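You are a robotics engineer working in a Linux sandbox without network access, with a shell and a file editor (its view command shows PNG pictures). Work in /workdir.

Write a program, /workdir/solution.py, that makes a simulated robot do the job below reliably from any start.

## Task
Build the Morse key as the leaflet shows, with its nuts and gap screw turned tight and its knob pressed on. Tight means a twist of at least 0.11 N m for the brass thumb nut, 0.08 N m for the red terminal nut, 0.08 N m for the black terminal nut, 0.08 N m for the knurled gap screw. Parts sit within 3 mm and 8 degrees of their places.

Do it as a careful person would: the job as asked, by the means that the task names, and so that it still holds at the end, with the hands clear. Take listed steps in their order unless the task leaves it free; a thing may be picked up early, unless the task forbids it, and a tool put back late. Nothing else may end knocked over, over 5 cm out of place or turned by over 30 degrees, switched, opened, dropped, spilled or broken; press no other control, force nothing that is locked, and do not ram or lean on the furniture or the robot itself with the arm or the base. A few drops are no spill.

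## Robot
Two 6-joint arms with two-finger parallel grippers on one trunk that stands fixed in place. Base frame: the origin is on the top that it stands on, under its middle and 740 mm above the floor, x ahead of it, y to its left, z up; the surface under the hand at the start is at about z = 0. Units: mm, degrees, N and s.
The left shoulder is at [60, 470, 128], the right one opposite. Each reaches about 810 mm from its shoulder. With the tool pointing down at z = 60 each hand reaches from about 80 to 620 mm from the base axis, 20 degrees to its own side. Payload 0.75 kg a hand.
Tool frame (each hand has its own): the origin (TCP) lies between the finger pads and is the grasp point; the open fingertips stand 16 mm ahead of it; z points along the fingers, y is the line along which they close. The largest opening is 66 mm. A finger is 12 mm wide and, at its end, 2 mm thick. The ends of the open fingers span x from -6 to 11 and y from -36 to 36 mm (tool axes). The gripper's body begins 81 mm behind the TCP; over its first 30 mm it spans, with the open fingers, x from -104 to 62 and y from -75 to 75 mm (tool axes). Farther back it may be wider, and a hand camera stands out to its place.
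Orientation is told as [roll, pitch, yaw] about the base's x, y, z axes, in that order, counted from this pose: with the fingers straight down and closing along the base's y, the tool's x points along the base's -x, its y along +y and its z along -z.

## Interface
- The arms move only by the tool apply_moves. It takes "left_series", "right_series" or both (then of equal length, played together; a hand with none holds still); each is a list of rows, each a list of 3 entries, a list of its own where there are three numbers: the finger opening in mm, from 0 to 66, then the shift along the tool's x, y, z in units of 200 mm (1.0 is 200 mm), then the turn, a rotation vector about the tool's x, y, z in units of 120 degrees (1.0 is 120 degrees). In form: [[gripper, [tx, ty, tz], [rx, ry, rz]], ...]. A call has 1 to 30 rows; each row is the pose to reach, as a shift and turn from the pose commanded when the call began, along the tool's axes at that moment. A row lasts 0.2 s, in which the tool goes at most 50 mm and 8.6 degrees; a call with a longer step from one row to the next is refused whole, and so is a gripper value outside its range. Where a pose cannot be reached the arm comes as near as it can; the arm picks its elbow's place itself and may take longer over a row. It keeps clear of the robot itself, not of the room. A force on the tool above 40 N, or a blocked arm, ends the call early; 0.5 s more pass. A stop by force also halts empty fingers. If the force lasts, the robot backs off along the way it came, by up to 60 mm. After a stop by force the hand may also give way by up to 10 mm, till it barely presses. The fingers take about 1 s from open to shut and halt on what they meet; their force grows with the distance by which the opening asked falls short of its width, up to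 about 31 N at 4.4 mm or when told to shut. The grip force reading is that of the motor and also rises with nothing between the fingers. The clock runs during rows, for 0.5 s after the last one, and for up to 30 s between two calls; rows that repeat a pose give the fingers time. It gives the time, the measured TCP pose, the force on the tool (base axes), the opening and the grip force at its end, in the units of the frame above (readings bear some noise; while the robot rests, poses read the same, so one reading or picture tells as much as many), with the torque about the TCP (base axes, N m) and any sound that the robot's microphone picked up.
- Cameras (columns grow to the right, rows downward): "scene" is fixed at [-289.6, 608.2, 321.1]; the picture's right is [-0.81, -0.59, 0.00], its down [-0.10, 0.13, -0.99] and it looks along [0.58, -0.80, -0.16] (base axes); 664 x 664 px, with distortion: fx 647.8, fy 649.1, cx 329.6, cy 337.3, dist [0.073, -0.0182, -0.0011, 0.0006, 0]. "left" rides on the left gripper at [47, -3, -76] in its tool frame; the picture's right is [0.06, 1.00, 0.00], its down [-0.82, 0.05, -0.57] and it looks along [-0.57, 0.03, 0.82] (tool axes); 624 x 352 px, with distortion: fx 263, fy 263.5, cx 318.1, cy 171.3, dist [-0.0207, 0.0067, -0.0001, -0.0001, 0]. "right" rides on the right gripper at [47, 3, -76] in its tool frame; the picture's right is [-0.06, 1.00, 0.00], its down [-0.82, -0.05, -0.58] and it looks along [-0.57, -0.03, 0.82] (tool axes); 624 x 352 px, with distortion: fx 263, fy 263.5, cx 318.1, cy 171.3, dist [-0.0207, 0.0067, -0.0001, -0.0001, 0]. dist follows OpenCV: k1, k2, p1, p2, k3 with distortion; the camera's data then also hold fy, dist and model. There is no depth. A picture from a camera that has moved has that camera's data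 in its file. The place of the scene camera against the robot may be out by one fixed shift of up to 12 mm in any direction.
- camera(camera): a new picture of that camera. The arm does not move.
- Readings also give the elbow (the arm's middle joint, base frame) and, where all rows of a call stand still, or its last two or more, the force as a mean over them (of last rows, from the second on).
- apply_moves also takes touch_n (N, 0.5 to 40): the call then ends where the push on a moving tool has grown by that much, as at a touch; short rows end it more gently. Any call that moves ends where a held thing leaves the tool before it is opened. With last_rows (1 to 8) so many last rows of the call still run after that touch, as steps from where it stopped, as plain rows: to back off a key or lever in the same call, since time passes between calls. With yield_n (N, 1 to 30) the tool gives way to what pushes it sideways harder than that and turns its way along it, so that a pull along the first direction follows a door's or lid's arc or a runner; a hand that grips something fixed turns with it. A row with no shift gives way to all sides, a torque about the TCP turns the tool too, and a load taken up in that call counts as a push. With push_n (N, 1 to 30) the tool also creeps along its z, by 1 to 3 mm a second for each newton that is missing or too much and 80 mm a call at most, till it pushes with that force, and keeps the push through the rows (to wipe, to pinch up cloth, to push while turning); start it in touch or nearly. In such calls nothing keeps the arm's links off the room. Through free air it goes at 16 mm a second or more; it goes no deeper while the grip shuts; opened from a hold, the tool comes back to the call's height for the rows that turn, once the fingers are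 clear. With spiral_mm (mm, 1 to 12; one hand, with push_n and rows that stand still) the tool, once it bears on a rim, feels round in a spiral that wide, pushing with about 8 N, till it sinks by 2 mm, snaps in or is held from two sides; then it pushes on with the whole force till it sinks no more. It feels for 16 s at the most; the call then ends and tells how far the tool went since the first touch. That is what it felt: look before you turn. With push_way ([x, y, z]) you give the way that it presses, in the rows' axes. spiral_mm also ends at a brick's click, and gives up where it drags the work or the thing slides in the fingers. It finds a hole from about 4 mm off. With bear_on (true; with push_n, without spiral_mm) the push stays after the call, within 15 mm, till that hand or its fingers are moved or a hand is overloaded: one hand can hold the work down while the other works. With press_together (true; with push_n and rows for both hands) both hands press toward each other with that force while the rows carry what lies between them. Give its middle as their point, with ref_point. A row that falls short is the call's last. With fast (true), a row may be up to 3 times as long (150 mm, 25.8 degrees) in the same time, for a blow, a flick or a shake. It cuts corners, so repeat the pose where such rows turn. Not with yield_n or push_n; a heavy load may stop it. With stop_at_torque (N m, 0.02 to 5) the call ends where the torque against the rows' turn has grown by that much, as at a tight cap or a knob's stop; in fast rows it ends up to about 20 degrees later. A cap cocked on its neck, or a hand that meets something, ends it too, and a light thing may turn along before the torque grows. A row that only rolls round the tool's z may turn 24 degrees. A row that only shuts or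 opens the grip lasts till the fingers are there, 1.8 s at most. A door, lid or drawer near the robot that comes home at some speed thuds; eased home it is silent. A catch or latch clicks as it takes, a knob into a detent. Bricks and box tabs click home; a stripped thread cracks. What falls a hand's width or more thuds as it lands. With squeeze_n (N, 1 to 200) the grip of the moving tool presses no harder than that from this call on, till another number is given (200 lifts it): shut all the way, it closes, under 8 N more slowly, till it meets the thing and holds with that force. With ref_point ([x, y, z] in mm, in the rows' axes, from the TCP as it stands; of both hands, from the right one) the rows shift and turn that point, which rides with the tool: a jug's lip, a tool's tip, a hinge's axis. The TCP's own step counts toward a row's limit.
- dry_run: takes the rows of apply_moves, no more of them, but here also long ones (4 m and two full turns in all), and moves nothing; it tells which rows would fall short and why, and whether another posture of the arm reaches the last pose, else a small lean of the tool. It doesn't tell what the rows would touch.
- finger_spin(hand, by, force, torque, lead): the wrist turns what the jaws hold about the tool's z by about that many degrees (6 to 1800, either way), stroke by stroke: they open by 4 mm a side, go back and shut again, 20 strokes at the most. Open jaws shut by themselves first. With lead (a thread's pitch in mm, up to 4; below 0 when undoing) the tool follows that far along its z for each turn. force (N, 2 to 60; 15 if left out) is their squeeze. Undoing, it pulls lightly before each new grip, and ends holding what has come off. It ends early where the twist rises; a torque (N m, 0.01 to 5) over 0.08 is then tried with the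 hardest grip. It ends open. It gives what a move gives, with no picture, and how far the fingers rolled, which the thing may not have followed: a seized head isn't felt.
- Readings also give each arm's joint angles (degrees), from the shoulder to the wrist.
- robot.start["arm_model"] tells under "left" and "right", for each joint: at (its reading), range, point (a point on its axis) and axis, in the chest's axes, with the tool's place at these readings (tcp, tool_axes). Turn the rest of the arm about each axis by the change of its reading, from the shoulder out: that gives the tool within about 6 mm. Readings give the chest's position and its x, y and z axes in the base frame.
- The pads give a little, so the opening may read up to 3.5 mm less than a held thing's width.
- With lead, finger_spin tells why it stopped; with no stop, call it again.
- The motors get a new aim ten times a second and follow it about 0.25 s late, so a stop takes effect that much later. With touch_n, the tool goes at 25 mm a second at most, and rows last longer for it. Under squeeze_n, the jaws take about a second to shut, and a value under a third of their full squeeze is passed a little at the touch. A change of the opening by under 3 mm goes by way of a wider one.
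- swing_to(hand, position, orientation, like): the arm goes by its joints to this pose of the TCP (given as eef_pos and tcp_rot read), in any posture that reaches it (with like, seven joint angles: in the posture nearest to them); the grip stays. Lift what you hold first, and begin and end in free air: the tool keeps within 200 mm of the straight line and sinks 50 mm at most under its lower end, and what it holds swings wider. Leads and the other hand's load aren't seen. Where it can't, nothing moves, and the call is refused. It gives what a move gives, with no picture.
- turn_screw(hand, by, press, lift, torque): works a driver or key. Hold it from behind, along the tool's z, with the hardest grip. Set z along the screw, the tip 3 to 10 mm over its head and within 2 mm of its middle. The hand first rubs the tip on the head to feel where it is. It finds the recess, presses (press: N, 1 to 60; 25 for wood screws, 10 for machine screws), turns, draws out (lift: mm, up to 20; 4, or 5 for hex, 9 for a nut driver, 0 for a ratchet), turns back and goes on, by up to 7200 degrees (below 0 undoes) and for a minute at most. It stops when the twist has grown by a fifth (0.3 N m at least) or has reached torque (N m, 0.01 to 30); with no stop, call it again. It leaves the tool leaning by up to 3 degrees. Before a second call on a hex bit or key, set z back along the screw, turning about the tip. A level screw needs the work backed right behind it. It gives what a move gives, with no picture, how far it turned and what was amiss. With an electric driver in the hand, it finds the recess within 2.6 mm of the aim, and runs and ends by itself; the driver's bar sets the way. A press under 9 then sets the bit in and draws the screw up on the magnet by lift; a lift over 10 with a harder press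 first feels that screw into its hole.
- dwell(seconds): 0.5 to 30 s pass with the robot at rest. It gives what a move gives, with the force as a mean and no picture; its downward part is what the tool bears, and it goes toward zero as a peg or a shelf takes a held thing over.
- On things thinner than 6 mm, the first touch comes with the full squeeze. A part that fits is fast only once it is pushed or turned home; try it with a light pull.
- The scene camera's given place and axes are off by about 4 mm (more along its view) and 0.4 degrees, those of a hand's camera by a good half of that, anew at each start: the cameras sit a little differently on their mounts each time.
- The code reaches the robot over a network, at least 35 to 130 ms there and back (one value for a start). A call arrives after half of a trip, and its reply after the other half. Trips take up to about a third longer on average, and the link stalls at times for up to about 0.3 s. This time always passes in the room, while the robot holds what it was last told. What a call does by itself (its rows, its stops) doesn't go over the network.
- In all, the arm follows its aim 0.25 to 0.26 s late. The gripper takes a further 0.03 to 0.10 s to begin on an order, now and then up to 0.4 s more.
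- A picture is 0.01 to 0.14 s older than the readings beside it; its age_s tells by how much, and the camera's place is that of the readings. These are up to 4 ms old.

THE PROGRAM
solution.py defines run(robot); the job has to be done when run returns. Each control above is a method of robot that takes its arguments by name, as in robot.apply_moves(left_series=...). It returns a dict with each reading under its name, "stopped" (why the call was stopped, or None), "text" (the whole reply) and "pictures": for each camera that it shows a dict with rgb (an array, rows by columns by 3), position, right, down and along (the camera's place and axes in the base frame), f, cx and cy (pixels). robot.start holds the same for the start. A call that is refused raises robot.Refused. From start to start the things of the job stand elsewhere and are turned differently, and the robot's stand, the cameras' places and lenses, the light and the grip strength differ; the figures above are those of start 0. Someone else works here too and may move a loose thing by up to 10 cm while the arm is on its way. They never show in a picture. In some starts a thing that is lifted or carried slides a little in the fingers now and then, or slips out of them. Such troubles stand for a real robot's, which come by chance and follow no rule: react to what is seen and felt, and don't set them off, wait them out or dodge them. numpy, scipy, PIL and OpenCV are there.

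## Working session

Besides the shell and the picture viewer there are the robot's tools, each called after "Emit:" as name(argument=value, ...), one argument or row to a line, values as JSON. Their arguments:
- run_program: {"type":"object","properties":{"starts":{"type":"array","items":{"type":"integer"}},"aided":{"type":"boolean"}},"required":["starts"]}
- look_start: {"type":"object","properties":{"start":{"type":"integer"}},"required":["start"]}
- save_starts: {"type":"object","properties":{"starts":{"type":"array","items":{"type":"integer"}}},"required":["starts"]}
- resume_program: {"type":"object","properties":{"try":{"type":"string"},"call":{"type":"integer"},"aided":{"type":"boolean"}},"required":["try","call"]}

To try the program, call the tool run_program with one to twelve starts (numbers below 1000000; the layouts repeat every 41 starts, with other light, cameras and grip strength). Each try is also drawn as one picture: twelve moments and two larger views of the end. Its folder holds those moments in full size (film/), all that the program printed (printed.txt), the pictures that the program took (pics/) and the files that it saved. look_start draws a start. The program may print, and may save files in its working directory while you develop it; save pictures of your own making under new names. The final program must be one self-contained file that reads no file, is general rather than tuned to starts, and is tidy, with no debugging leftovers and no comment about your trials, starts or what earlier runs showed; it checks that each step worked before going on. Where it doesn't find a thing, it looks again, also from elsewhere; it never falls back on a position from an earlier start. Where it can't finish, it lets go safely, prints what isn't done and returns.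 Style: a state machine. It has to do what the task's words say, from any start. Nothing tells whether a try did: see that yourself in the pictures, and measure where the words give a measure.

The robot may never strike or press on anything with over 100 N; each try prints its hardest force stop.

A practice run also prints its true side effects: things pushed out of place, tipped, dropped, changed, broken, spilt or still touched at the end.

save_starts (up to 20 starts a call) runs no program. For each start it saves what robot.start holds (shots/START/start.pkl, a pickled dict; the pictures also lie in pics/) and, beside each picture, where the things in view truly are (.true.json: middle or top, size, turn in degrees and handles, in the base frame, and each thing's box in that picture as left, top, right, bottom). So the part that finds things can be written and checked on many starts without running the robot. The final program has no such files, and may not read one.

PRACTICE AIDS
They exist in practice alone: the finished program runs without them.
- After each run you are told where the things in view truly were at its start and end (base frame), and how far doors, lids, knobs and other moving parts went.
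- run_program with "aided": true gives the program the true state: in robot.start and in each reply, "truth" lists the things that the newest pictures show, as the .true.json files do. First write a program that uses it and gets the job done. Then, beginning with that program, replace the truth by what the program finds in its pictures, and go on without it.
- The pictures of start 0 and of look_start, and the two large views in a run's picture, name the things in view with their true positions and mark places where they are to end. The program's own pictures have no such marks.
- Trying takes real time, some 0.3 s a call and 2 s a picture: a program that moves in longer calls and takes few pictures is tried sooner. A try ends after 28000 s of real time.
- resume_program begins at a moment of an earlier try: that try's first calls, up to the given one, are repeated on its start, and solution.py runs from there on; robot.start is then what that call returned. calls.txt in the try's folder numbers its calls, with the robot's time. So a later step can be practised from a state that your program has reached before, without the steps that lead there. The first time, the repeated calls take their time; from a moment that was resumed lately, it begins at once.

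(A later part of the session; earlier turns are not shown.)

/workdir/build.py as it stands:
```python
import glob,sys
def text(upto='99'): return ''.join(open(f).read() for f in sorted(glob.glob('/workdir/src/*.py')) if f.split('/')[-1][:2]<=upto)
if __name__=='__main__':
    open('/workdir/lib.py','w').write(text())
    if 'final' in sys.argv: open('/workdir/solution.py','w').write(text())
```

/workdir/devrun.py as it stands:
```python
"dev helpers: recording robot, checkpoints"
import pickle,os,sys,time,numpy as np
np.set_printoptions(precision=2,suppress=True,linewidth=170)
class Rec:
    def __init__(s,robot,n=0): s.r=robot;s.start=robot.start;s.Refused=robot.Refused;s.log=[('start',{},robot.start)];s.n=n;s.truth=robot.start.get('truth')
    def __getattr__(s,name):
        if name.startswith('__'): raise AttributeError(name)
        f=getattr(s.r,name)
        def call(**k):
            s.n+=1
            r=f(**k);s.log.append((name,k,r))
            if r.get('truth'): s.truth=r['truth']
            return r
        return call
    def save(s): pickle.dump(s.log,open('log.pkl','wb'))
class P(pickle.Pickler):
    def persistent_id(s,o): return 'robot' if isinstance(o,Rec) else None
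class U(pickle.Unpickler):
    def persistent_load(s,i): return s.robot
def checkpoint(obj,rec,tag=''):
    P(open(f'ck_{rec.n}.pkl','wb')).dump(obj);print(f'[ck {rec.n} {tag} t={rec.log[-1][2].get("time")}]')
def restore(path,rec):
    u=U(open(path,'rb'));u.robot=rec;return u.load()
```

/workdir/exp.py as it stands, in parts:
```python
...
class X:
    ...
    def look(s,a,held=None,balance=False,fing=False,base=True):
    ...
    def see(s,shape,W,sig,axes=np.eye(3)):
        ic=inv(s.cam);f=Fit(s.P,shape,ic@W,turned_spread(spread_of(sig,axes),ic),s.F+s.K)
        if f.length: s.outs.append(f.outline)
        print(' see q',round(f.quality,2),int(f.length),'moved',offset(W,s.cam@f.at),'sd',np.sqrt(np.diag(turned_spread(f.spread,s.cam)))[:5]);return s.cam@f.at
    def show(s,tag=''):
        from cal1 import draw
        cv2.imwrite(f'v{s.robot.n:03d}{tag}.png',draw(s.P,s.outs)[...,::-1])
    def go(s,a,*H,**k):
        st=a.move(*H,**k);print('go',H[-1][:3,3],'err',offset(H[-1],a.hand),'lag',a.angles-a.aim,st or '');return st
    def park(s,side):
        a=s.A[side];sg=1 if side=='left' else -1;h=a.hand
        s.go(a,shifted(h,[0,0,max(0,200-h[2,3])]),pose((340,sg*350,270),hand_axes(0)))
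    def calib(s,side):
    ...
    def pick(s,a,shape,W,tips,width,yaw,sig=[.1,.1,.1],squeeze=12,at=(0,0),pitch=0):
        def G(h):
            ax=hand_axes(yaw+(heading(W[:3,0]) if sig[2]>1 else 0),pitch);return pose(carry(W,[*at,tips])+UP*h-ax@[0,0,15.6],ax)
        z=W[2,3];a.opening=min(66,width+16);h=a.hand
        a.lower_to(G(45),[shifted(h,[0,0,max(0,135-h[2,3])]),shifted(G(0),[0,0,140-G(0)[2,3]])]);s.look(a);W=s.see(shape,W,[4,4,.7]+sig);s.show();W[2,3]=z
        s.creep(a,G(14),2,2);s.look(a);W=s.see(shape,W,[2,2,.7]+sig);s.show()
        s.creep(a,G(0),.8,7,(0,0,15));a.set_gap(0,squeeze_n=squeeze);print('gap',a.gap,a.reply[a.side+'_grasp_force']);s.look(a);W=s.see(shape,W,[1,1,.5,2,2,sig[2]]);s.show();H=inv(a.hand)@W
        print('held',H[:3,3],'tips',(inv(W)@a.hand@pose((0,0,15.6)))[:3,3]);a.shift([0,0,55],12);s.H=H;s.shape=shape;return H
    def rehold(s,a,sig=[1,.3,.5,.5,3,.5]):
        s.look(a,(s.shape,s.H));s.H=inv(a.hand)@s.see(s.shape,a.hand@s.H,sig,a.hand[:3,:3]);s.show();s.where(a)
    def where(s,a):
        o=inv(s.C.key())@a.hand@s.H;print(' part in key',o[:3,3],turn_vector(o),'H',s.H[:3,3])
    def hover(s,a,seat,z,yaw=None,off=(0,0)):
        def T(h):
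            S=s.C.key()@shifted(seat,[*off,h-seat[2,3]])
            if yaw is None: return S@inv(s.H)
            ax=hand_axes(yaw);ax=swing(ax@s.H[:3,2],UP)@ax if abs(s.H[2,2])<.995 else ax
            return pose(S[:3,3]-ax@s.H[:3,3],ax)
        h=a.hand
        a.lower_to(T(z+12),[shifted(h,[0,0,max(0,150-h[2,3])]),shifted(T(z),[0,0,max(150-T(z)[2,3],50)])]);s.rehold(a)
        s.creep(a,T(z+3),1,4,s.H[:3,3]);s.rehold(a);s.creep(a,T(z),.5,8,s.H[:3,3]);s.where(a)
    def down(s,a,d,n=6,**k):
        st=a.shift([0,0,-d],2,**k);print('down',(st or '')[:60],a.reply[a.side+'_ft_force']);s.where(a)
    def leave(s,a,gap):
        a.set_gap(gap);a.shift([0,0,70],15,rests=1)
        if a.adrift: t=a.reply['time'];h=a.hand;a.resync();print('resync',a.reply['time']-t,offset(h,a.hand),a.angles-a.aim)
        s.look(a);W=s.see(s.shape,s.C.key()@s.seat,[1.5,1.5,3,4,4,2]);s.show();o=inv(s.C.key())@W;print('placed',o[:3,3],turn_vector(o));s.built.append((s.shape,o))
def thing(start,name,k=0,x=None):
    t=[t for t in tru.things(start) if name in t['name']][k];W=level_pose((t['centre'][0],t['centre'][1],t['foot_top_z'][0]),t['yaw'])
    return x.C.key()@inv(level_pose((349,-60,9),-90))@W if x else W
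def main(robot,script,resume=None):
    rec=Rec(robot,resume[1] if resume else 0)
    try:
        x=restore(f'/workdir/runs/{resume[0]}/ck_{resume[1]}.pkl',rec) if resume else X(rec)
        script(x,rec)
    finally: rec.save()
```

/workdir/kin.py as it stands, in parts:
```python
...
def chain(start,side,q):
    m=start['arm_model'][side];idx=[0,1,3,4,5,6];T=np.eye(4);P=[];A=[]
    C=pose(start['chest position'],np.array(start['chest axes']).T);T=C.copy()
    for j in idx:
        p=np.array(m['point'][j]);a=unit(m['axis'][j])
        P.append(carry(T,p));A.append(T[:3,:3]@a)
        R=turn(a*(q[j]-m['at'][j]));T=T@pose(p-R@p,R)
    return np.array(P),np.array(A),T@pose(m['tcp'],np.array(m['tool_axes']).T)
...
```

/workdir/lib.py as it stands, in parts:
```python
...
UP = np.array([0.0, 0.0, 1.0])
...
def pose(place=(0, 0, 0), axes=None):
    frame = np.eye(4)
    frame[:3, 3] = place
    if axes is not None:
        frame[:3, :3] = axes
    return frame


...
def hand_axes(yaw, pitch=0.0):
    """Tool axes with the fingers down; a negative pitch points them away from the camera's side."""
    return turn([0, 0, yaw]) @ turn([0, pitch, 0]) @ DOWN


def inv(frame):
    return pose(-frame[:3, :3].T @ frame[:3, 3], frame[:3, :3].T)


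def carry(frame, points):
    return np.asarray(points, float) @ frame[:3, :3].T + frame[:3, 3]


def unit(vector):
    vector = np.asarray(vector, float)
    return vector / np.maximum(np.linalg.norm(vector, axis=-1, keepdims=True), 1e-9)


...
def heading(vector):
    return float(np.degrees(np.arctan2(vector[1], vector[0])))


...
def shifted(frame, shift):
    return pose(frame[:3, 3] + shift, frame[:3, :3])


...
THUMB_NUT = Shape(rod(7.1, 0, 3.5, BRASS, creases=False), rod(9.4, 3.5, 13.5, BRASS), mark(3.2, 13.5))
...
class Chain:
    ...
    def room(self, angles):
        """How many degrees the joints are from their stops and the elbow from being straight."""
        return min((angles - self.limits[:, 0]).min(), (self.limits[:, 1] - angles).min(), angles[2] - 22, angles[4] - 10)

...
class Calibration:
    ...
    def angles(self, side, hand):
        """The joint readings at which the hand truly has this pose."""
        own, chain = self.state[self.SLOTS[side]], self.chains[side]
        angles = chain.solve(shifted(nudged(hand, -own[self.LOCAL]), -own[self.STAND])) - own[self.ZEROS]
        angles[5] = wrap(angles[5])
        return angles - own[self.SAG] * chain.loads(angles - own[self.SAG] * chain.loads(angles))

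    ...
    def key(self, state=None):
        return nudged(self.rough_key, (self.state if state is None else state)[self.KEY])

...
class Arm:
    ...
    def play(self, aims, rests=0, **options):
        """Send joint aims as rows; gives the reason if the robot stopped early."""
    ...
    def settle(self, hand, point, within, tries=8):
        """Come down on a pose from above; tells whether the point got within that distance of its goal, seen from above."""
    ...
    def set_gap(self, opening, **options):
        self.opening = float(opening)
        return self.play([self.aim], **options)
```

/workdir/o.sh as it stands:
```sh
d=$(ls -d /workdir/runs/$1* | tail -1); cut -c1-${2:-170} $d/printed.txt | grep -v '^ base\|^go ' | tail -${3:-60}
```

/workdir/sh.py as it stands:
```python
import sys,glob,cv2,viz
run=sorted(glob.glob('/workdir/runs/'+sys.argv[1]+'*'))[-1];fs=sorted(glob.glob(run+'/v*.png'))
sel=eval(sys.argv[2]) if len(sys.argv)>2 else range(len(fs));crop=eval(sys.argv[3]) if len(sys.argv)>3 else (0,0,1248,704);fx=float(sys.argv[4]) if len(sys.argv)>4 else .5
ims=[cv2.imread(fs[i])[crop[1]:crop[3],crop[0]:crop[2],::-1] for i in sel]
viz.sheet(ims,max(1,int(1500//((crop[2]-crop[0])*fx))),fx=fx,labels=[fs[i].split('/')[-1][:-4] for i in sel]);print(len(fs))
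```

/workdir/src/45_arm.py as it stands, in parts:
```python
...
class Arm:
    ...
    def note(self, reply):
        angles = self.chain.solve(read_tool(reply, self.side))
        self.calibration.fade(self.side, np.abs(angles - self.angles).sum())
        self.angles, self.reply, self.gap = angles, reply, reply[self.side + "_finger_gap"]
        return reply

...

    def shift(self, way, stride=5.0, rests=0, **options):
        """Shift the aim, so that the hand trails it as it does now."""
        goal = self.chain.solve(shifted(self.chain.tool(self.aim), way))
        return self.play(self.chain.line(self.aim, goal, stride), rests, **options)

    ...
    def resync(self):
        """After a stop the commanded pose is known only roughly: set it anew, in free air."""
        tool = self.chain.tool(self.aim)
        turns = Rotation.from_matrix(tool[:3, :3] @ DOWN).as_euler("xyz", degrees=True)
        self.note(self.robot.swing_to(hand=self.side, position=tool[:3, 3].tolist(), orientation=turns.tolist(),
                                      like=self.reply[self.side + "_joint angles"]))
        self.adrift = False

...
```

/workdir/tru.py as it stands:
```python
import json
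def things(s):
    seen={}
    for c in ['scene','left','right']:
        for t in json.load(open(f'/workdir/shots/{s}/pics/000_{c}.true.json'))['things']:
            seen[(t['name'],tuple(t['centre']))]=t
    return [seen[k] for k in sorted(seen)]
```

Emit:
resume_program(
  try="012_start15",
  call=80,
)

```text
start 15: the program ran to its end; ended at 163 s after 70 calls; force stops 0; side effects: none; picture: runs/014_start15/film.png
truly, at the start (base frame, mm): contact stud middle [268.0, -8.0, 16.0], turned -15.0 degrees; coil spring middle [194.0, -31.0, 7.0], turned -8.0 degrees; key lever middle [484.0, -64.0, 32.0], turned -90.0 degrees; bearing bridge middle [419.0, 126.0, 22.0], turned -90.0 degrees; finger disc middle [444.0, -239.0, 21.0], turned -90.0 degrees; brass thumb nut middle [284.0, 246.0, 7.0], turned 172.0 degrees; brass thumb nut middle [428.0, -84.0, 16.0], turned 88.0 degrees; knurled gap screw middle [170.0, -84.0, 16.0], turned 67.0 degrees; key knob middle [255.0, -110.0, 23.0], turned 163.0 degrees; red terminal nut middle [198.0, -302.0, 9.0], turned -144.0 degrees; black terminal nut middle [513.0, -268.0, 18.0], turned -137.0 degrees; key base middle [349.0, -60.0, 43.0], turned -90.0 degrees; green work board middle [374.0, -64.0, 14.0], turned -90.0 degrees; green t-shirt middle [328.0, -518.0, 42.0]; morse key leaflet middle [661.0, -128.0, 133.0], turned -90.0 degrees; orange t-shirt middle [278.0, 398.0, 51.0]
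truly, at the end (base frame, mm): contact stud middle [349.0, -116.0, 38.0], turned -15.0 degrees; coil spring middle [349.0, -84.0, 38.0], turned -8.0 degrees; key lever middle [349.0, -69.0, 58.0], turned -90.0 degrees; bearing bridge middle [350.0, -44.0, 60.0], turned 0.0 degrees; finger disc middle [444.0, -239.0, 21.0], turned -90.0 degrees; brass thumb nut middle [284.0, 246.0, 7.0], turned 172.0 degrees; brass thumb nut middle [428.0, -84.0, 16.0], turned 88.0 degrees; knurled gap screw middle [170.0, -84.0, 16.0], turned 67.0 degrees; key knob middle [255.0, -110.0, 23.0], turned 163.0 degrees; red terminal nut middle [198.0, -302.0, 9.0], turned -144.0 degrees; black terminal nut middle [513.0, -268.0, 18.0], turned -137.0 degrees; key base middle [349.0, -60.0, 43.0], turned -90.0 degrees; green work board middle [374.0, -64.0, 14.0], turned -90.0 degrees; morse key leaflet middle [661.0, -128.0, 133.0], turned -90.0 degrees
]
[ck 110  t=126.8]
down  [0.7, -6.1, 2.8]
 part in key [-16.28  -0.44  61.  ] [-0.16  1.07 89.87] H [-0.64  0.01 16.17]
down  [-0.8, -0.9, 12.1]
 part in key [-16.01   0.68  49.14] [ 0.08  0.63 89.91] H [-0.64  0.01 16.17]
 base 0.48 1390 [-0.26 -0.13  0.18  0.18  0.05  0.  ]
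 see q 0.4 421 moved [-0.19  0.03  0.12 -0.03  0.03  0.11] sd [0.26 0.1  0.23 0.42 0.26]
 part in key [-16.28   0.33  49.38] [ 0.13  0.52 89.98] H [-0.51  0.04 15.99]
 base 0.49 961 [ 0.14  0.07 -0.02 -0.01  0.16  0.01]
 see q 0.59 262 moved [ 0.58  0.26  0.99 -0.11  1.26  0.21] sd [0.95 0.21 0.64 2.05 1.37]
placed [-16.26   0.58  48.39] [-1.08  0.9  90.21]
go [340. 350. 270.] err [  -5.16 -390.97  -76.74    0.33  -21.68   -1.15] lag [ 0.05  1.45 -2.93 -0.02  0.95  0.73] out of reach
[ck 117  t=135.7]
 base 0.45 508 [ 0.54  0.7   0.63 -0.14  0.1  -0.01]
 see q 0.36 162 moved [ 0.01 -0.12 -0.35  0.   -0.    0.  ] sd [0.27 0.22 0.68 0.1  0.1 ]
settle 2 miss [  3.55   1.   -76.69] [ 0.7  -0.67 -0.02]
 base 0.41 504 [-0.18 -0.08 -0.05 -0.01 -0.01 -0.04]
 see q 0.37 163 moved [-0.18 -0.15 -0.37  0.   -0.    0.  ] sd [0.26 0.22 0.67 0.1  0.1 ]
settle 7 miss [  3.7    1.4  -89.84] [ 0.78 -0.68  0.01]
gap 0.2 8.9
 base 0.4 518 [-0.19 -0.12  0.   -0.02  0.01 -0.02]
 see q 0.39 164 moved [ 0.02 -0.09 -0.17  0.11 -0.25  0.  ] sd [0.32 0.36 0.49 1.62 1.51]
held [ -5.03   2.49 109.34] tips [-1.18  3.31 93.84]
 base 0.49 428 [ 0.04  0.33  0.15 -0.05  0.02  0.  ]
 see q 0.05 164 moved [-0.17  0.01 -0.01 -0.   -0.2   0.01] sd [0.59 0.27 0.5  0.5  2.31]
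 part in key [24.27 71.87 57.46] [ -1.1    0.39 178.03] H [ -4.87   2.49 109.35]
settle 4 miss [-99.75  40.63  15.55] [ 1.58 -1.5  -0.03]
 base 0.43 431 [-0.02  0.02 -0.05  0.    0.01 -0.  ]
 see q 0.04 164 moved [-0.13 -0.   -0.01  0.   -0.01  0.  ] sd [0.61 0.27 0.5  0.5  2.33]
 part in key [24.06 71.85 57.42] [ -1.11   0.37 178.03] H [ -4.73   2.49 109.36]
settle 8 miss [-99.74  40.31  12.79] [ 1.59 -1.49 -0.03]
 part in key [23.76 71.96 57.22] [ -1.11   0.37 178.03] H [ -4.73   2.49 109.36]
[ck 147  t=160.8]
down  [6.4, 7.1, 4.8]
 part in key [23.64 71.98 47.77] [ -1.57   0.68 178.01] H [ -4.73   2.49 109.36]
down  [6.1, 6.6, 1.6]
 part in key [24.68 71.09 38.05] [ -2.18   1.3  177.99] H [ -4.73   2.49 109.36]
 base 0.41 515 [-0.03  0.1   0.08 -0.02 -0.01 -0.01]
 see q 0.12 164 moved [-0.24 -0.03 -0.02 -0.01 -1.26  0.05] sd [0.51 0.23 0.5  0.49 2.26]
 part in key [24.69 70.74 38.02] [ -2.14  -0.62 178.03] H [ -4.49   2.46 109.39]
[ck 150  t=None]
```

```bash
cd /workdir; bash o.sh 014 130 70 | grep -v '^ see\|fingers'; python3 sh.py 014 "[5,6,7,8,9,12,13,14,15]" "(200,0,1048,480)" .58
```

```text
[ 0.21 -0.09  0.23 -2.75  0.54  5.62 -0.13  2.21 -0.84  0.   -0.02  0.02 -0.02  0.    0.    2.14 -1.16 -2.18 -0.02  0.07  0.13  0.
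  0.08]
[ck 88  t=None]
settle 2 miss [ 0.11 -0.36 -2.07] [ 0.02 -0.18 -0.3 ]
settle 3 miss [ 0.06 -0.13 -0.29] [ 0.21 -0.31 -0.04]
gap 23.3 17.3
held [-0.74  0.02 16.13] tips [-0.89 -0.01  0.2 ]
[ck 100  t=115.2]
 part in key [-14.03   2.22  86.85] [ 0.13 -0.45 90.28] H [-0.72  0.03 16.2 ]
settle 1 miss [-0.04 -0.8  -0.01] [-0.63 -0.22 -0.07]
 part in key [-16.93   0.2   72.95] [ 0.1   0.88 90.08] H [-0.64  0.01 16.17]
settle 5 miss [-0.05  0.11  3.91] [-0.41 -0.77  0.05]
 part in key [-15.89   0.05  66.09] [-0.29  0.92 89.95] H [-0.64  0.01 16.17]
[ck 110  t=126.8]
down  [0.7, -6.1, 2.8]
 part in key [-16.28  -0.44  61.  ] [-0.16  1.07 89.87] H [-0.64  0.01 16.17]
down  [-0.8, -0.9, 12.1]
 part in key [-16.01   0.68  49.14] [ 0.08  0.63 89.91] H [-0.64  0.01 16.17]
 part in key [-16.28   0.33  49.38] [ 0.13  0.52 89.98] H [-0.51  0.04 15.99]
placed [-16.26   0.58  48.39] [-1.08  0.9  90.21]
[ck 117  t=135.7]
settle 2 miss [  3.55   1.   -76.69] [ 0.7  -0.67 -0.02]
settle 7 miss [  3.7    1.4  -89.84] [ 0.78 -0.68  0.01]
gap 0.2 8.9
held [ -5.03   2.49 109.34] tips [-1.18  3.31 93.84]
 part in key [24.27 71.87 57.46] [ -1.1    0.39 178.03] H [ -4.87   2.49 109.35]
settle 4 miss [-99.75  40.63  15.55] [ 1.58 -1.5  -0.03]
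 part in key [24.06 71.85 57.42] [ -1.11   0.37 178.03] H [ -4.73   2.49 109.36]
settle 8 miss [-99.74  40.31  12.79] [ 1.59 -1.49 -0.03]
 part in key [23.76 71.96 57.22] [ -1.11   0.37 178.03] H [ -4.73   2.49 109.36]
[ck 147  t=160.8]
down  [6.4, 7.1, 4.8]
 part in key [23.64 71.98 47.77] [ -1.57   0.68 178.01] H [ -4.73   2.49 109.36]
down  [6.1, 6.6, 1.6]
 part in key [24.68 71.09 38.05] [ -2.18   1.3  177.99] H [ -4.73   2.49 109.36]
 part in key [24.69 70.74 38.02] [ -2.14  -0.62 178.03] H [ -4.49   2.46 109.39]
[ck 150  t=None]
16
```

View /workdir/pics/a.png

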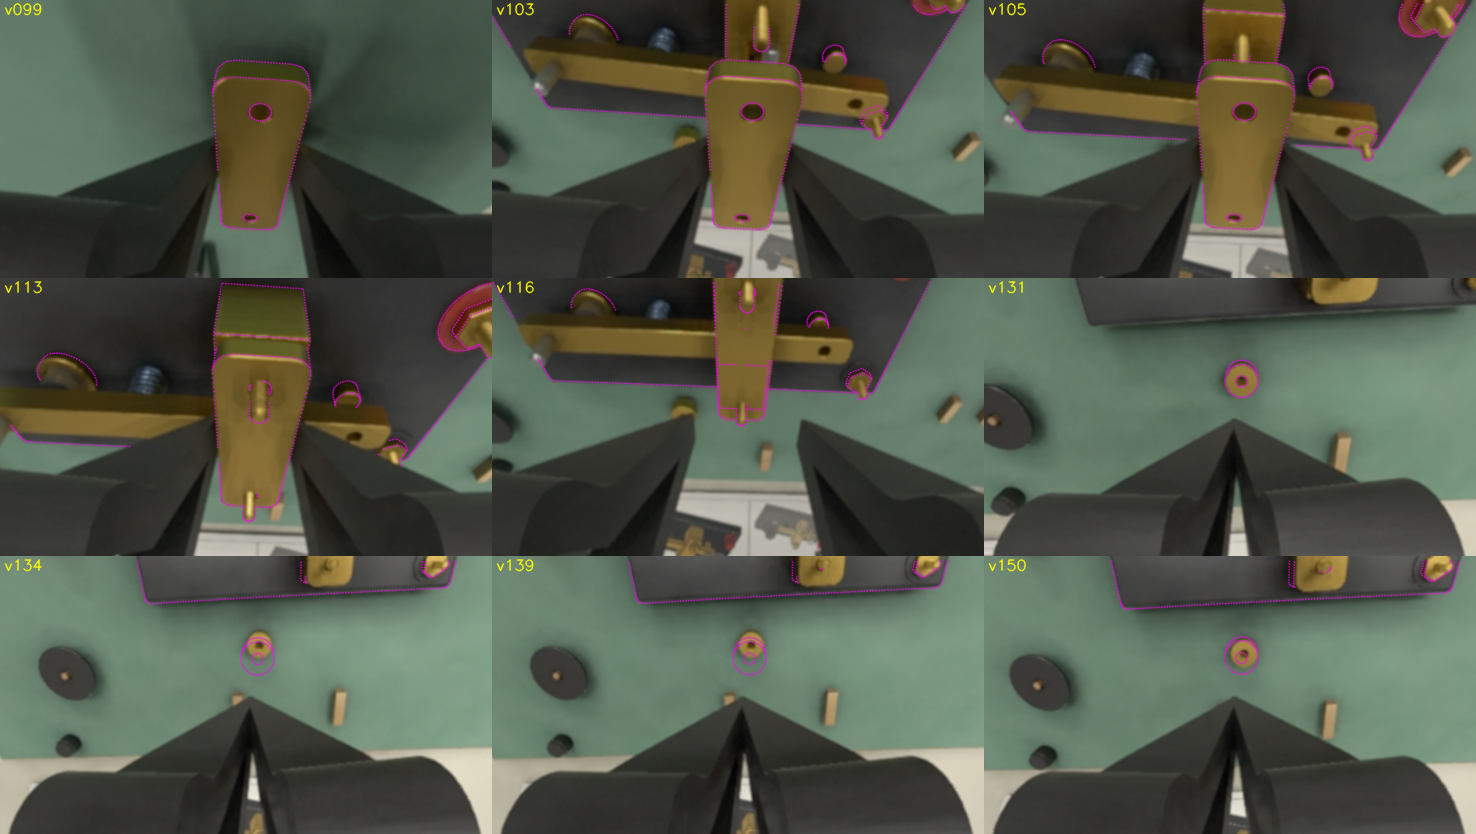

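```bash
cd /workdir; python3 - <<'E'
s=open('src/45_arm.py').read()
s=s.replace('''    def shift(self''','''    def room(self, hand):
        return self.chain.room(self.calibration.angles(self.side, hand))

    def over(self, hand, height):
        """The pose raised to that height, and drawn toward the shoulder as far as the arm's length asks for."""
        hand = shifted(hand, UP * max(0.0, height - hand[2, 3]))
        inward = unit((self.chain.shoulder - hand[:3, 3]) * [1, 1, 0])
        while self.calibration.angles(self.side, hand)[2] < 32:
            hand = shifted(hand, 5 * inward)
        return hand

    def shift(self''')
open('src/45_arm.py','w').write(s)
s=open('exp.py').read()
s=s.replace("s.go(a,shifted(h,[0,0,max(0,200-h[2,3])]),pose((340","s.go(a,a.over(h,170),pose((340")
s=s.replace("[shifted(h,[0,0,max(0,135-h[2,3])]),shifted(G(0),[0,0,140-G(0)[2,3]])]","[a.over(h,140),a.over(G(0),140)]")
s=s.replace("[shifted(h,[0,0,max(0,150-h[2,3])]),shifted(T(z),[0,0,max(150-T(z)[2,3],50)])]","[a.over(h,150),a.over(T(z),150)]")
s=s.replace('''    def leave(''','''    def spin(s,a,**k):
        t=a.reply['time'];r=a.note(s.robot.finger_spin(hand=a.side,**k));a.adrift=True
        print('spin',k,round(r['time']-t,1),[l for l in r['text'].split('\\n') if not l.startswith(('left_','right_','chest','time'))],r[a.side+'_finger_gap'],r[a.side+'_wrist_torque']);s.where(a)
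    def leave(''')
open('exp.py','w').write(s)
E
python3 build.py
cat > solution.py <<'E'
import sys;sys.path.insert(0,'/workdir')
from exp import *
def script(x,rec):
    a=x.A['right'];b=x.A['left'];b.resync();x.park('left');checkpoint(x,rec)
    x.pick(a,THUMB_NUT,thing(15,'thumb',1,x=x),5,19,0);x.seat=pose((-16,-28,54));x.hover(a,x.seat,71,0);checkpoint(x,rec);x.down(a,6);x.down(a,6);x.down(a,4);x.rehold(a);checkpoint(x,rec)
    x.spin(a,by=720,force=15,torque=.16,lead=1);x.look(a);x.see(THUMB_NUT,a.hand@x.H,[1,1,3,3,3,1]);x.show();checkpoint(x,rec)
def run(robot): main(robot,script,('014_start15',117))
E
```

```text
(no output)
```

Emit:
resume_program(
  try="014_start15",
  call=117,
)

```text
start 15: the program ran to its end; ended at 192 s after 27 calls; force stops 0; side effects: key nut1 is still touched; picture: runs/015_start15/film.png
truly, at the start (base frame, mm): contact stud middle [268.0, -8.0, 16.0], turned -15.0 degrees; coil spring middle [194.0, -31.0, 7.0], turned -8.0 degrees; key lever middle [484.0, -64.0, 32.0], turned -90.0 degrees; bearing bridge middle [419.0, 126.0, 22.0], turned -90.0 degrees; finger disc middle [444.0, -239.0, 21.0], turned -90.0 degrees; brass thumb nut middle [284.0, 246.0, 7.0], turned 172.0 degrees; brass thumb nut middle [428.0, -84.0, 16.0], turned 88.0 degrees; knurled gap screw middle [170.0, -84.0, 16.0], turned 67.0 degrees; key knob middle [255.0, -110.0, 23.0], turned 163.0 degrees; red terminal nut middle [198.0, -302.0, 9.0], turned -144.0 degrees; black terminal nut middle [513.0, -268.0, 18.0], turned -137.0 degrees; key base middle [349.0, -60.0, 43.0], turned -90.0 degrees; green work board middle [374.0, -64.0, 14.0], turned -90.0 degrees; green t-shirt middle [328.0, -518.0, 42.0]; morse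 key leaflet middle [661.0, -128.0, 133.0], turned -90.0 degrees; orange t-shirt middle [278.0, 398.0, 51.0]
truly, at the end (base frame, mm): contact stud middle [349.0, -116.0, 38.0], turned -15.0 degrees; coil spring middle [349.0, -84.0, 38.0], turned -8.0 degrees; key lever middle [350.0, -69.0, 58.0], turned -89.0 degrees; bearing bridge middle [349.0, -44.0, 60.0], turned 1.0 degrees; finger disc middle [444.0, -239.0, 21.0], turned -90.0 degrees; brass thumb nut middle [284.0, 246.0, 7.0], turned 172.0 degrees; brass thumb nut middle [321.0, -44.0, 75.0], turned 34.0 degrees; knurled gap screw middle [170.0, -84.0, 16.0], turned 67.0 degrees; key knob middle [255.0, -110.0, 23.0], turned 163.0 degrees; red terminal nut middle [198.0, -302.0, 9.0], turned -144.0 degrees; black terminal nut middle [513.0, -268.0, 18.0], turned -137.0 degrees; key base middle [349.0, -60.0, 43.0], turned -90.0 degrees; green work board middle [374.0, -64.0, 14.0], turned -90.0 degrees; orange t-shirt middle [278.0, 398.0, 51.0]; folded blue t-shirt middle [583.0, 387.0, 29.0], turned -89.0 degrees; morse key leaflet middle [661.0, -128.0, 133.0], turned -90.0 degrees
go [340. 350. 270.] err [ 2.19  0.82 -6.65  0.47  0.81  0.32] lag [ 0.24  0.76  0.51  0.12 -0.37 -0.05] 
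[ck 119  t=139.2]
 base 0.42 671 [ 0.54  0.45  0.32 -0.1   0.01 -0.03]
 see q 0.39 211 moved [ 0.26  0.05 -0.73 -0.   -0.    0.  ] sd [0.27 0.16 0.61 0.1  0.1 ]
settle 2 miss [ 0.45 -0.69 -2.18] [ 0.06 -0.09  0.05]
 base 0.53 748 [ 0.02 -0.19  0.01 -0.03  0.   -0.01]
 see q 0.39 249 moved [ 0.09 -0.1  -0.98 -0.   -0.    0.  ] sd [0.27 0.14 0.52 0.1  0.1 ]
settle 4 miss [ 0.34 -0.3   3.59] [ 0.07 -0.1   0.09]
gap 18.4 13.0
 base 0.5 743 [-0.3  -0.28 -0.05  0.07 -0.02 -0.03]
 see q 0.31 289 moved [ 1.08  0.75 -0.04 -0.45 -0.89  0.  ] sd [0.33 0.28 0.38 1.37 0.96]
held [-1.25 -0.29 17.17] tips [0.23 1.24 1.59]
 base 0.43 976 [ 0.31 -0.13  0.25  0.07  0.08  0.11]
 see q 0.2 285 moved [ 0.23 -0.01 -0.04  0.01 -1.12  0.03] sd [0.36 0.16 0.42 0.47 1.09]
 part in key [-15.2  -29.22  79.28] [ -2.    -2.56 178.21] H [-1.48 -0.3  17.21]
settle 2 miss [-0.05  0.06 -0.35] [ 0.52 -0.11 -0.1 ]
 base 0.46 993 [-0.02  0.02  0.1   0.05  0.02  0.03]
 see q 0.19 284 moved [ 0.14  0.03 -0.08 -0.01 -0.4   0.03] sd [0.36 0.16 0.43 0.47 1.1 ]
 part in key [-16.04 -27.92  74.27] [ -1.74  -3.57 178.21] H [-1.62 -0.27 17.29]
settle 2 miss [ 0.21  0.31 -0.98] [ 0.66 -0.07  0.2 ]
 part in key [-15.69 -28.21  71.98] [ -1.91  -3.57 177.91] H [-1.62 -0.27 17.29]
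[ck 138  t=158.4]
down  [0.1, 0.2, 3.9]
 part in key [-15.87 -27.71  65.68] [ -1.91  -3.56 177.8 ] H [-1.62 -0.27 17.29]
down  [0.7, 1.2, 3.8]
 part in key [-15.37 -27.14  60.25] [ -1.76  -3.88 177.78] H [-1.62 -0.27 17.29]
down  [1.3, 1.4, 9.3]
 part in key [-15.77 -26.94  58.45] [ -1.75  -3.88 177.78] H [-1.62 -0.27 17.29]
 base 0.46 1109 [-0.09 -0.15 -0.12  0.05 -0.03  0.01]
 see q 0.2 239 moved [-0.02 -0.03  0.02  0.03  0.45  0.02] sd [0.49 0.17 0.44 0.47 1.34]
 part in key [-15.79 -26.85  58.47] [ -1.7   -3.25 177.82] H [-1.6  -0.31 17.27]
[ck 142  t=None]
spin {'by': 720, 'force': 15, 'torque': 0.16, 'lead': 1} 30.0 ['fingers rolled: 93.0', 'strokes: 5', 'stopped: the arm has no room for the strokes'] 17.2 [0.18, -0.23, 0.07]
 part in key [-18.6  -27.63  61.03] [-2.56 -1.04 71.69] H [-1.6  -0.31 17.27]
 base 0.55 655 [-0.23  0.04  0.4   0.3  -0.11 -0.15]
 see q 0.23 261 moved [ 0.01 -1.18  0.16  4.47 -1.83 -0.05] sd [0.44 0.7  0.84 1.3  1.82]
[ck 144  t=None]
```

```bash
cd /workdir; python3 sh.py 015 "[2,3,4,5,6]" "(350,60,900,440)" .9
```

```text
7
```

View /workdir/pics/a.png

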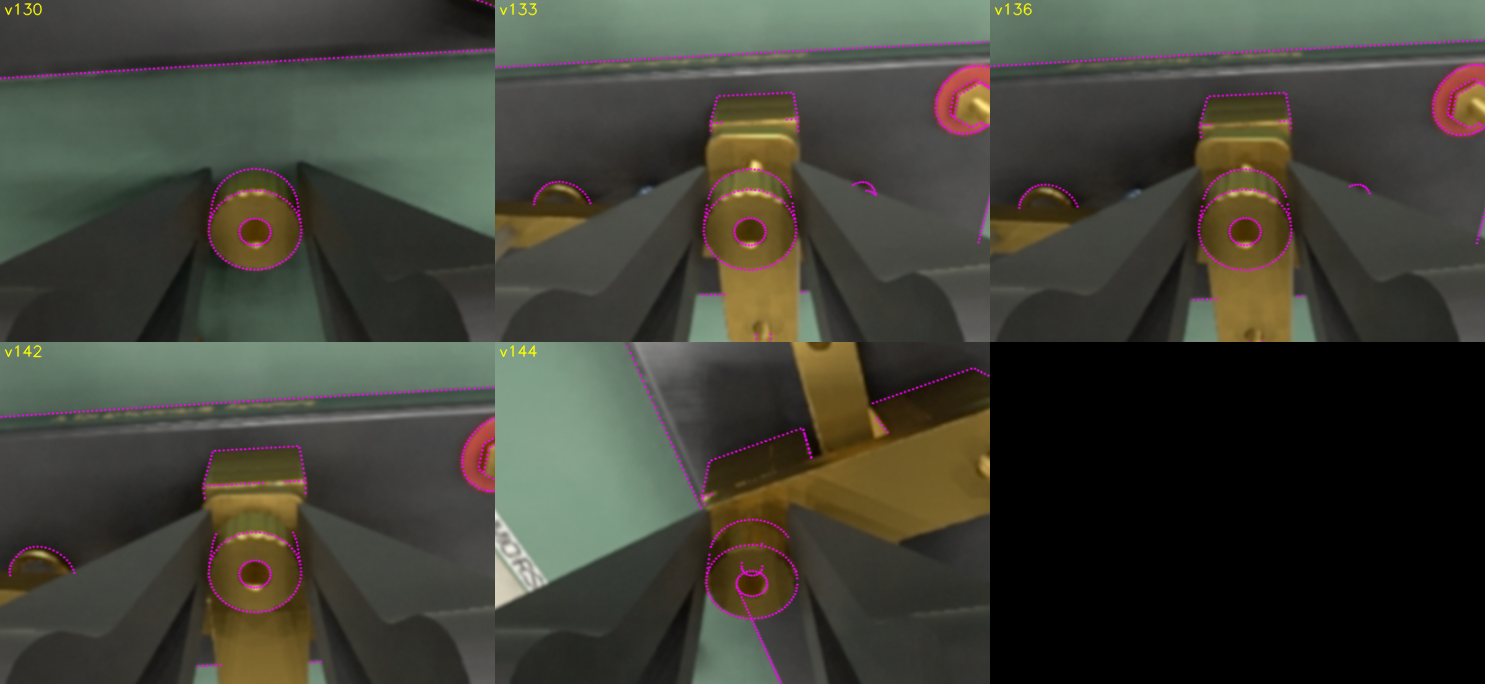

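```bash
cd /workdir; python3 - <<'E'
s=open('exp.py').read()
s=s.replace('''    def leave(''','''    def true(s,name,near=(349,-60)):
        T=[t for t in s.robot.truth['things'] if name in t['name']] if isinstance(s.robot.truth,dict) else [t for t in s.robot.truth if name in t['name']]
        T.sort(key=lambda t:np.hypot(t['centre'][0]-near[0],t['centre'][1]-near[1]))
        if T: t=T[0];print('TRUE',t['name'],t['centre'],t['yaw'],t['tilt'],t['foot_top_z'],{k:v for k,v in t.items() if k not in('name','centre','yaw','tilt','foot_top_z','size','box')})
    def roll(s,a,by,**k):
        n=int(abs(by)/23)+1;st=a.play([a.aim+[0,0,0,0,0,by*(i+1)/n] for i in range(n)],**k);print('roll',by,(st or '')[:90],a.angles[5].round(1),a.reply[a.side+'_wrist_torque'],a.reply[a.side+'_ft_force'],a.gap);return st
    def leave(''')
open('exp.py','w').write(s)
E
cat > solution.py <<'E'
import sys;sys.path.insert(0,'/workdir')
from exp import *
def script(x,rec):
    a=x.A['right'];x.look(a);x.true('thumb')
    x.roll(a,-150);x.where(a);x.look(a,base=False);x.true('thumb')
    x.roll(a,200);x.where(a);x.look(a,base=False);x.true('thumb')
    a.set_gap(28);x.roll(a,-160);x.where(a);x.look(a,base=False);x.true('thumb');x.show()
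    x.spin(a,by=360,force=15,torque=.16,lead=1);x.look(a,base=False);x.true('thumb');x.show();print(a.angles)
    x.spin(a,by=360,force=15,torque=.16);x.look(a,base=False);x.true('thumb');x.show();print(a.angles)
def run(robot): main(robot,script,('015_start15',142))
E
```

```text
(no output)
```

Emit:
resume_program(
  try="015_start15",
  call=142,
  aided=true,
)

```text
start 15: the program ran to its end; ended at 200 s after 12 calls; force stops 0; side effects: key nut1 is still touched; picture: runs/016_start15/film.png
truly, at the start (base frame, mm): contact stud middle [268.0, -8.0, 16.0], turned -15.0 degrees; coil spring middle [194.0, -31.0, 7.0], turned -8.0 degrees; key lever middle [484.0, -64.0, 32.0], turned -90.0 degrees; bearing bridge middle [419.0, 126.0, 22.0], turned -90.0 degrees; finger disc middle [444.0, -239.0, 21.0], turned -90.0 degrees; brass thumb nut middle [284.0, 246.0, 7.0], turned 172.0 degrees; brass thumb nut middle [428.0, -84.0, 16.0], turned 88.0 degrees; knurled gap screw middle [170.0, -84.0, 16.0], turned 67.0 degrees; key knob middle [255.0, -110.0, 23.0], turned 163.0 degrees; red terminal nut middle [198.0, -302.0, 9.0], turned -144.0 degrees; black terminal nut middle [513.0, -268.0, 18.0], turned -137.0 degrees; key base middle [349.0, -60.0, 43.0], turned -90.0 degrees; green work board middle [374.0, -64.0, 14.0], turned -90.0 degrees; green t-shirt middle [328.0, -518.0, 42.0]; morse key leaflet middle [661.0, -128.0, 133.0], turned -90.0 degrees; orange t-shirt middle [278.0, 398.0, 51.0]
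truly, at the end (base frame, mm): contact stud middle [349.0, -117.0, 38.0], turned -14.0 degrees; coil spring middle [348.0, -85.0, 38.0], turned -7.0 degrees; key lever middle [349.0, -70.0, 58.0], turned -89.0 degrees; bearing bridge middle [348.0, -45.0, 60.0], turned 1.0 degrees; finger disc middle [444.0, -239.0, 21.0], turned -90.0 degrees; brass thumb nut middle [284.0, 246.0, 7.0], turned 172.0 degrees; brass thumb nut middle [320.0, -45.0, 75.0], turned -121.0 degrees; knurled gap screw middle [170.0, -84.0, 16.0], turned 67.0 degrees; key knob middle [255.0, -110.0, 23.0], turned 163.0 degrees; red terminal nut middle [198.0, -302.0, 9.0], turned -144.0 degrees; black terminal nut middle [513.0, -268.0, 18.0], turned -137.0 degrees; key base middle [348.0, -61.0, 43.0], turned -89.0 degrees; green work board middle [374.0, -64.0, 14.0], turned -90.0 degrees; orange t-shirt middle [278.0, 398.0, 51.0]; folded blue t-shirt middle [583.0, 387.0, 29.0], turned -89.0 degrees; folded blue t-shirt middle [588.0, 393.0, 10.0], turned -91.0 degrees
 base 0.39 1141 [-0.24 -0.33 -0.12  0.   -0.1  -0.02]
TRUE brass thumb nut [321.0, -44.0, 75.0] 87.0 0 [68.0, 82.0] {}
roll -150  -87.6 [0.07, -0.28, -0.07] [-3.4, -5.6, 8.8] 17.0
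 part in key [-17.11 -29.24  58.76] [ -1.39   0.96 -33.19] H [-1.6  -0.31 17.27]
TRUE brass thumb nut [321.0, -44.0, 77.0] -144.0 1 [69.0, 84.0] {}
roll 200  110.8 [-0.03, 0.03, 0.12] [-3.1, -4.8, 6.9] 17.7
 part in key [-16.5  -29.24  58.15] [ -1.44  -1.93 128.57] H [-1.6  -0.31 17.27]
TRUE brass thumb nut [321.0, -44.0, 75.0] 31.0 0 [68.0, 82.0] {}
roll -160  -47.8 [-0.14, 0.02, -0.05] [3.2, 3.2, 7.7] 26.8
 part in key [-15.06 -26.15  53.32] [ -0.72   1.06 -73.22] H [-1.6  -0.31 17.27]
TRUE brass thumb nut [321.0, -44.0, 75.0] 31.0 0 [68.0, 82.0] {}
spin {'by': 360, 'force': 15, 'torque': 0.16, 'lead': 1} 27.9 ['fingers rolled: 201.0', 'strokes: 3', 'stopped: the grip shut on nothing'] 0.1 [0.17, -0.11, -0.01]
 part in key [-28.72 -39.48  50.89] [ -0.7   -0.73 118.35] H [-1.6  -0.31 17.27]
TRUE brass thumb nut [320.0, -45.0, 75.0] -121.0 0 [68.0, 82.0] {}
[ 61.28  31.78  72.58   0.17  72.71 122.18]
spin {'by': 360, 'force': 15, 'torque': 0.16} 2.2 ['fingers rolled: 0.0', 'strokes: 0', 'stopped: the jaws are shut, and hold nothing'] 0.1 [0.17, -0.08, 0.03]
 part in key [-28.71 -39.52  50.9 ] [ -0.8   -0.67 118.36] H [-1.6  -0.31 17.27]
TRUE brass thumb nut [320.0, -45.0, 75.0] -121.0 0 [68.0, 82.0] {}
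[ 61.26  31.84  72.47   0.22  72.84 122.14]
```

```bash
cd /workdir; cat > solution.py <<'E'
import sys;sys.path.insert(0,'/workdir')
from exp import *
def script(x,rec):
    a=x.A['right'];tips=lambda:(inv(x.C.key())@a.hand@pose((0,0,15.6)))[:3,3]
    a.shift([0,0,7]);a.set_gap(27);print(tips());x.roll(a,-150-a.aim[5])
    for i in range(6):
        G=pose(carry(x.C.key(),[-16,-28,60.5+15.6]),hand_axes(heading(-a.hand[:3,0])));a.settle(G,np.array([0,0,10.]),.6,3)
        a.set_gap(0,squeeze_n=10);g=a.gap;x.roll(a,100);x.roll(a,100);x.roll(a,100);x.look(a,base=False);x.true('thumb');print(tips(),g)
        a.set_gap(27);x.roll(a,-300)
    x.look(a);x.show();checkpoint(x,rec)
def run(robot): main(robot,script,('015_start15',142))
E
```

```text
(no output)
```

Emit:
resume_program(
  try="015_start15",
  call=142,
  aided=true,
)

```text
start 15: the program ran to its end; ended at 239 s after 53 calls; force stops 0; side effects: none; picture: runs/017_start15/film.png
truly, at the start (base frame, mm): contact stud middle [268.0, -8.0, 16.0], turned -15.0 degrees; coil spring middle [194.0, -31.0, 7.0], turned -8.0 degrees; key lever middle [484.0, -64.0, 32.0], turned -90.0 degrees; bearing bridge middle [419.0, 126.0, 22.0], turned -90.0 degrees; finger disc middle [444.0, -239.0, 21.0], turned -90.0 degrees; brass thumb nut middle [284.0, 246.0, 7.0], turned 172.0 degrees; brass thumb nut middle [428.0, -84.0, 16.0], turned 88.0 degrees; knurled gap screw middle [170.0, -84.0, 16.0], turned 67.0 degrees; key knob middle [255.0, -110.0, 23.0], turned 163.0 degrees; red terminal nut middle [198.0, -302.0, 9.0], turned -144.0 degrees; black terminal nut middle [513.0, -268.0, 18.0], turned -137.0 degrees; key base middle [349.0, -60.0, 43.0], turned -90.0 degrees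; green work board middle [374.0, -64.0, 14.0], turned -90.0 degrees; green t-shirt middle [328.0, -518.0, 42.0]; morse key leaflet middle [661.0, -128.0, 133.0], turned -90.0 degrees; orange t-shirt middle [278.0, 398.0, 51.0]
truly, at the end (base frame, mm): contact stud middle [349.0, -116.0, 38.0], turned -15.0 degrees; coil spring middle [349.0, -84.0, 38.0], turned -8.0 degrees; key lever middle [350.0, -69.0, 58.0], turned -89.0 degrees; bearing bridge middle [349.0, -44.0, 60.0], turned -1.0 degrees; finger disc middle [444.0, -239.0, 21.0], turned -90.0 degrees; brass thumb nut middle [284.0, 246.0, 7.0], turned 172.0 degrees; brass thumb nut middle [321.0, -44.0, 72.0], turned 174.0 degrees; knurled gap screw middle [170.0, -84.0, 16.0], turned 67.0 degrees; key knob middle [255.0, -110.0, 23.0], turned 163.0 degrees; red terminal nut middle [198.0, -302.0, 9.0], turned -144.0 degrees; black terminal nut middle [513.0, -268.0, 18.0], turned -137.0 degrees; key base middle [349.0, -60.0, 43.0], turned -90.0 degrees; green work board middle [374.0, -64.0, 14.0], turned -90.0 degrees; orange t-shirt middle [278.0, 398.0, 51.0]; folded blue t-shirt middle [583.0, 387.0, 29.0], turned -89.0 degrees; morse key leaflet middle [661.0, -128.0, 133.0], turned -90.0 degrees
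[-15.12 -29.42  60.34]
roll -211.4697454908076  -149.6 [0.15, -0.12, 0.02] [1.4, -2.7, 1.4] 27.2
roll 100  -49.4 [-0.12, 0.17, 0.0] [-0.5, 0.4, 0.6] 17.3
roll 100  50.5 [-0.06, 0.1, -0.01] [2.4, 4.3, 2.4] 17.3
roll 100  150.4 [0.09, -0.09, 0.04] [-0.8, -2.4, 1.1] 17.2
TRUE brass thumb nut [321.0, -44.0, 75.0] -157.0 0 [68.0, 82.0] {}
[-15.28 -28.24  59.09] 20.4
roll -300  -148.9 [0.06, 0.01, 0.0] [-2.9, -5.2, 0.8] 27.0
roll 100  -49.6 [-0.01, 0.06, 0.01] [-3.4, -6.8, 0.0] 18.4
roll 100  50.3 [0.21, -0.04, 0.02] [-1.3, -2.4, -0.8] 18.4
roll 100  150.6 [0.19, -0.09, 0.05] [-4.8, -8.5, -0.9] 18.4
TRUE brass thumb nut [321.0, -44.0, 74.0] -96.0 0 [67.0, 81.0] {}
[-15.45 -28.17  58.31] 18.4
roll -300  -148.8 [0.21, -0.02, 0.0] [-3.4, -6.7, -1.4] 27.6
roll 100  -49.6 [-0.01, -0.09, 0.04] [2.2, 1.9, 4.2] 17.4
roll 100  50.5 [-0.18, 0.1, 0.03] [-2.6, -3.1, 1.0] 17.4
roll 100  150.3 [0.0, 0.02, 0.0] [0.8, 1.3, 0.0] 17.4
TRUE brass thumb nut [321.0, -44.0, 74.0] -21.0 0 [67.0, 81.0] {}
[-16.8  -28.09  57.98] 18.2
roll -300  -148.8 [0.19, -0.06, -0.01] [-3.1, -4.8, -0.7] 27.2
roll 100  -49.4 [0.05, -0.07, 0.07] [0.5, 1.7, 1.3] 18.5
roll 100  50.5 [-0.24, 0.1, 0.02] [2.3, 3.8, 1.9] 18.5
roll 100  150.4 [0.22, -0.09, 0.01] [-1.3, -2.1, -0.5] 18.5
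TRUE brass thumb nut [321.0, -44.0, 73.0] 39.0 0 [66.0, 80.0] {}
[-16.53 -28.15  57.19] 18.5
roll -300  -148.9 [0.17, -0.1, 0.03] [-2.1, -3.1, -0.9] 27.2
roll 100  -49.6 [0.13, -0.16, 0.04] [-3.0, -5.3, -0.3] 17.2
roll 100  50.5 [0.26, -0.13, 0.04] [-0.9, -3.3, 0.5] 17.2
roll 100  150.4 [-0.16, 0.08, 0.03] [2.2, 4.3, 2.5] 17.2
TRUE brass thumb nut [321.0, -44.0, 72.0] 114.0 0 [65.0, 79.0] {}
[-15.8  -28.09  56.6 ] 18.2
roll -300  -148.9 [0.13, -0.17, 0.02] [-2.7, -5.4, -2.0] 26.9
roll 100  -49.3 [-0.08, 0.23, -0.01] [0.7, 0.0, 0.1] 18.2
roll 100  50.7 [-0.09, 0.13, 0.01] [0.7, 0.4, 0.4] 18.2
roll 100  150.7 [-0.13, 0.02, 0.03] [1.7, 1.0, 1.2] 18.2
TRUE brass thumb nut [321.0, -44.0, 72.0] 174.0 0 [65.0, 79.0] {}
[-15.8  -27.99  56.61] 18.2
roll -300  -148.6 [-0.14, 0.18, -0.02] [1.1, 2.4, 1.0] 27.2
 base 0.48 985 [-0.68 -0.02 -0.01  0.11 -0.14 -0.45]
[ck 195  t=None]
```

```bash
cd /workdir; python3 - <<'E'
s=open('exp.py').read()
s=s.replace("print('roll',by,(st or '')[:90],a.angles[5].round(1),a.reply[a.side+'_wrist_torque'],a.reply[a.side+'_ft_force'],a.gap)","print('roll',round(by),(st or '')[:50],a.angles[5].round(1),'lag',(a.angles-a.aim)[5].round(2),'Tz',a.reply[a.side+'_wrist_torque'][2],a.reply[a.side+'_grasp_force'],[l for l in a.reply['text'].split('\\n') if not l.startswith(('left','right','chest','time','stopped'))] or '',end=' ')")
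s=s.replace("print('TRUE',t['name'],t['centre'],t['yaw'],t['tilt'],t['foot_top_z'],{k:v for k,v in t.items() if k not in('name','centre','yaw','tilt','foot_top_z','size','box')})","print('TRUE',np.array(t['centre']),t['yaw'],t['tilt'])")
open('exp.py','w').write(s)
E
cat > solution.py <<'E'
import sys;sys.path.insert(0,'/workdir')
from exp import *
def script(x,rec):
    a=x.A['right'];tips=lambda:(inv(x.C.key())@a.hand@pose((0,0,15.6)))[:3,3]
    a.shift([0,0,14])
    for sq in (8,8,8,14,22,200):
        G=pose(carry(x.C.key(),[-16,-28,60.5+15.6]),hand_axes(heading(-a.hand[:3,0])));a.settle(G,np.array([0,0,10.]),.6,3)
        a.set_gap(0,squeeze_n=sq,rests=2);print('sq',sq,tips())
        for j in range(3): x.roll(a,100);x.look(a,base=False);x.true('thumb')
        a.set_gap(27);a.play([a.aim+[0,0,0,0,0,-300*(i+1)/13] for i in range(13)]);checkpoint(x,rec)
    x.look(a);x.show()
def run(robot): main(robot,script,('017_start15',195))
E
```

```text
(no output)
```

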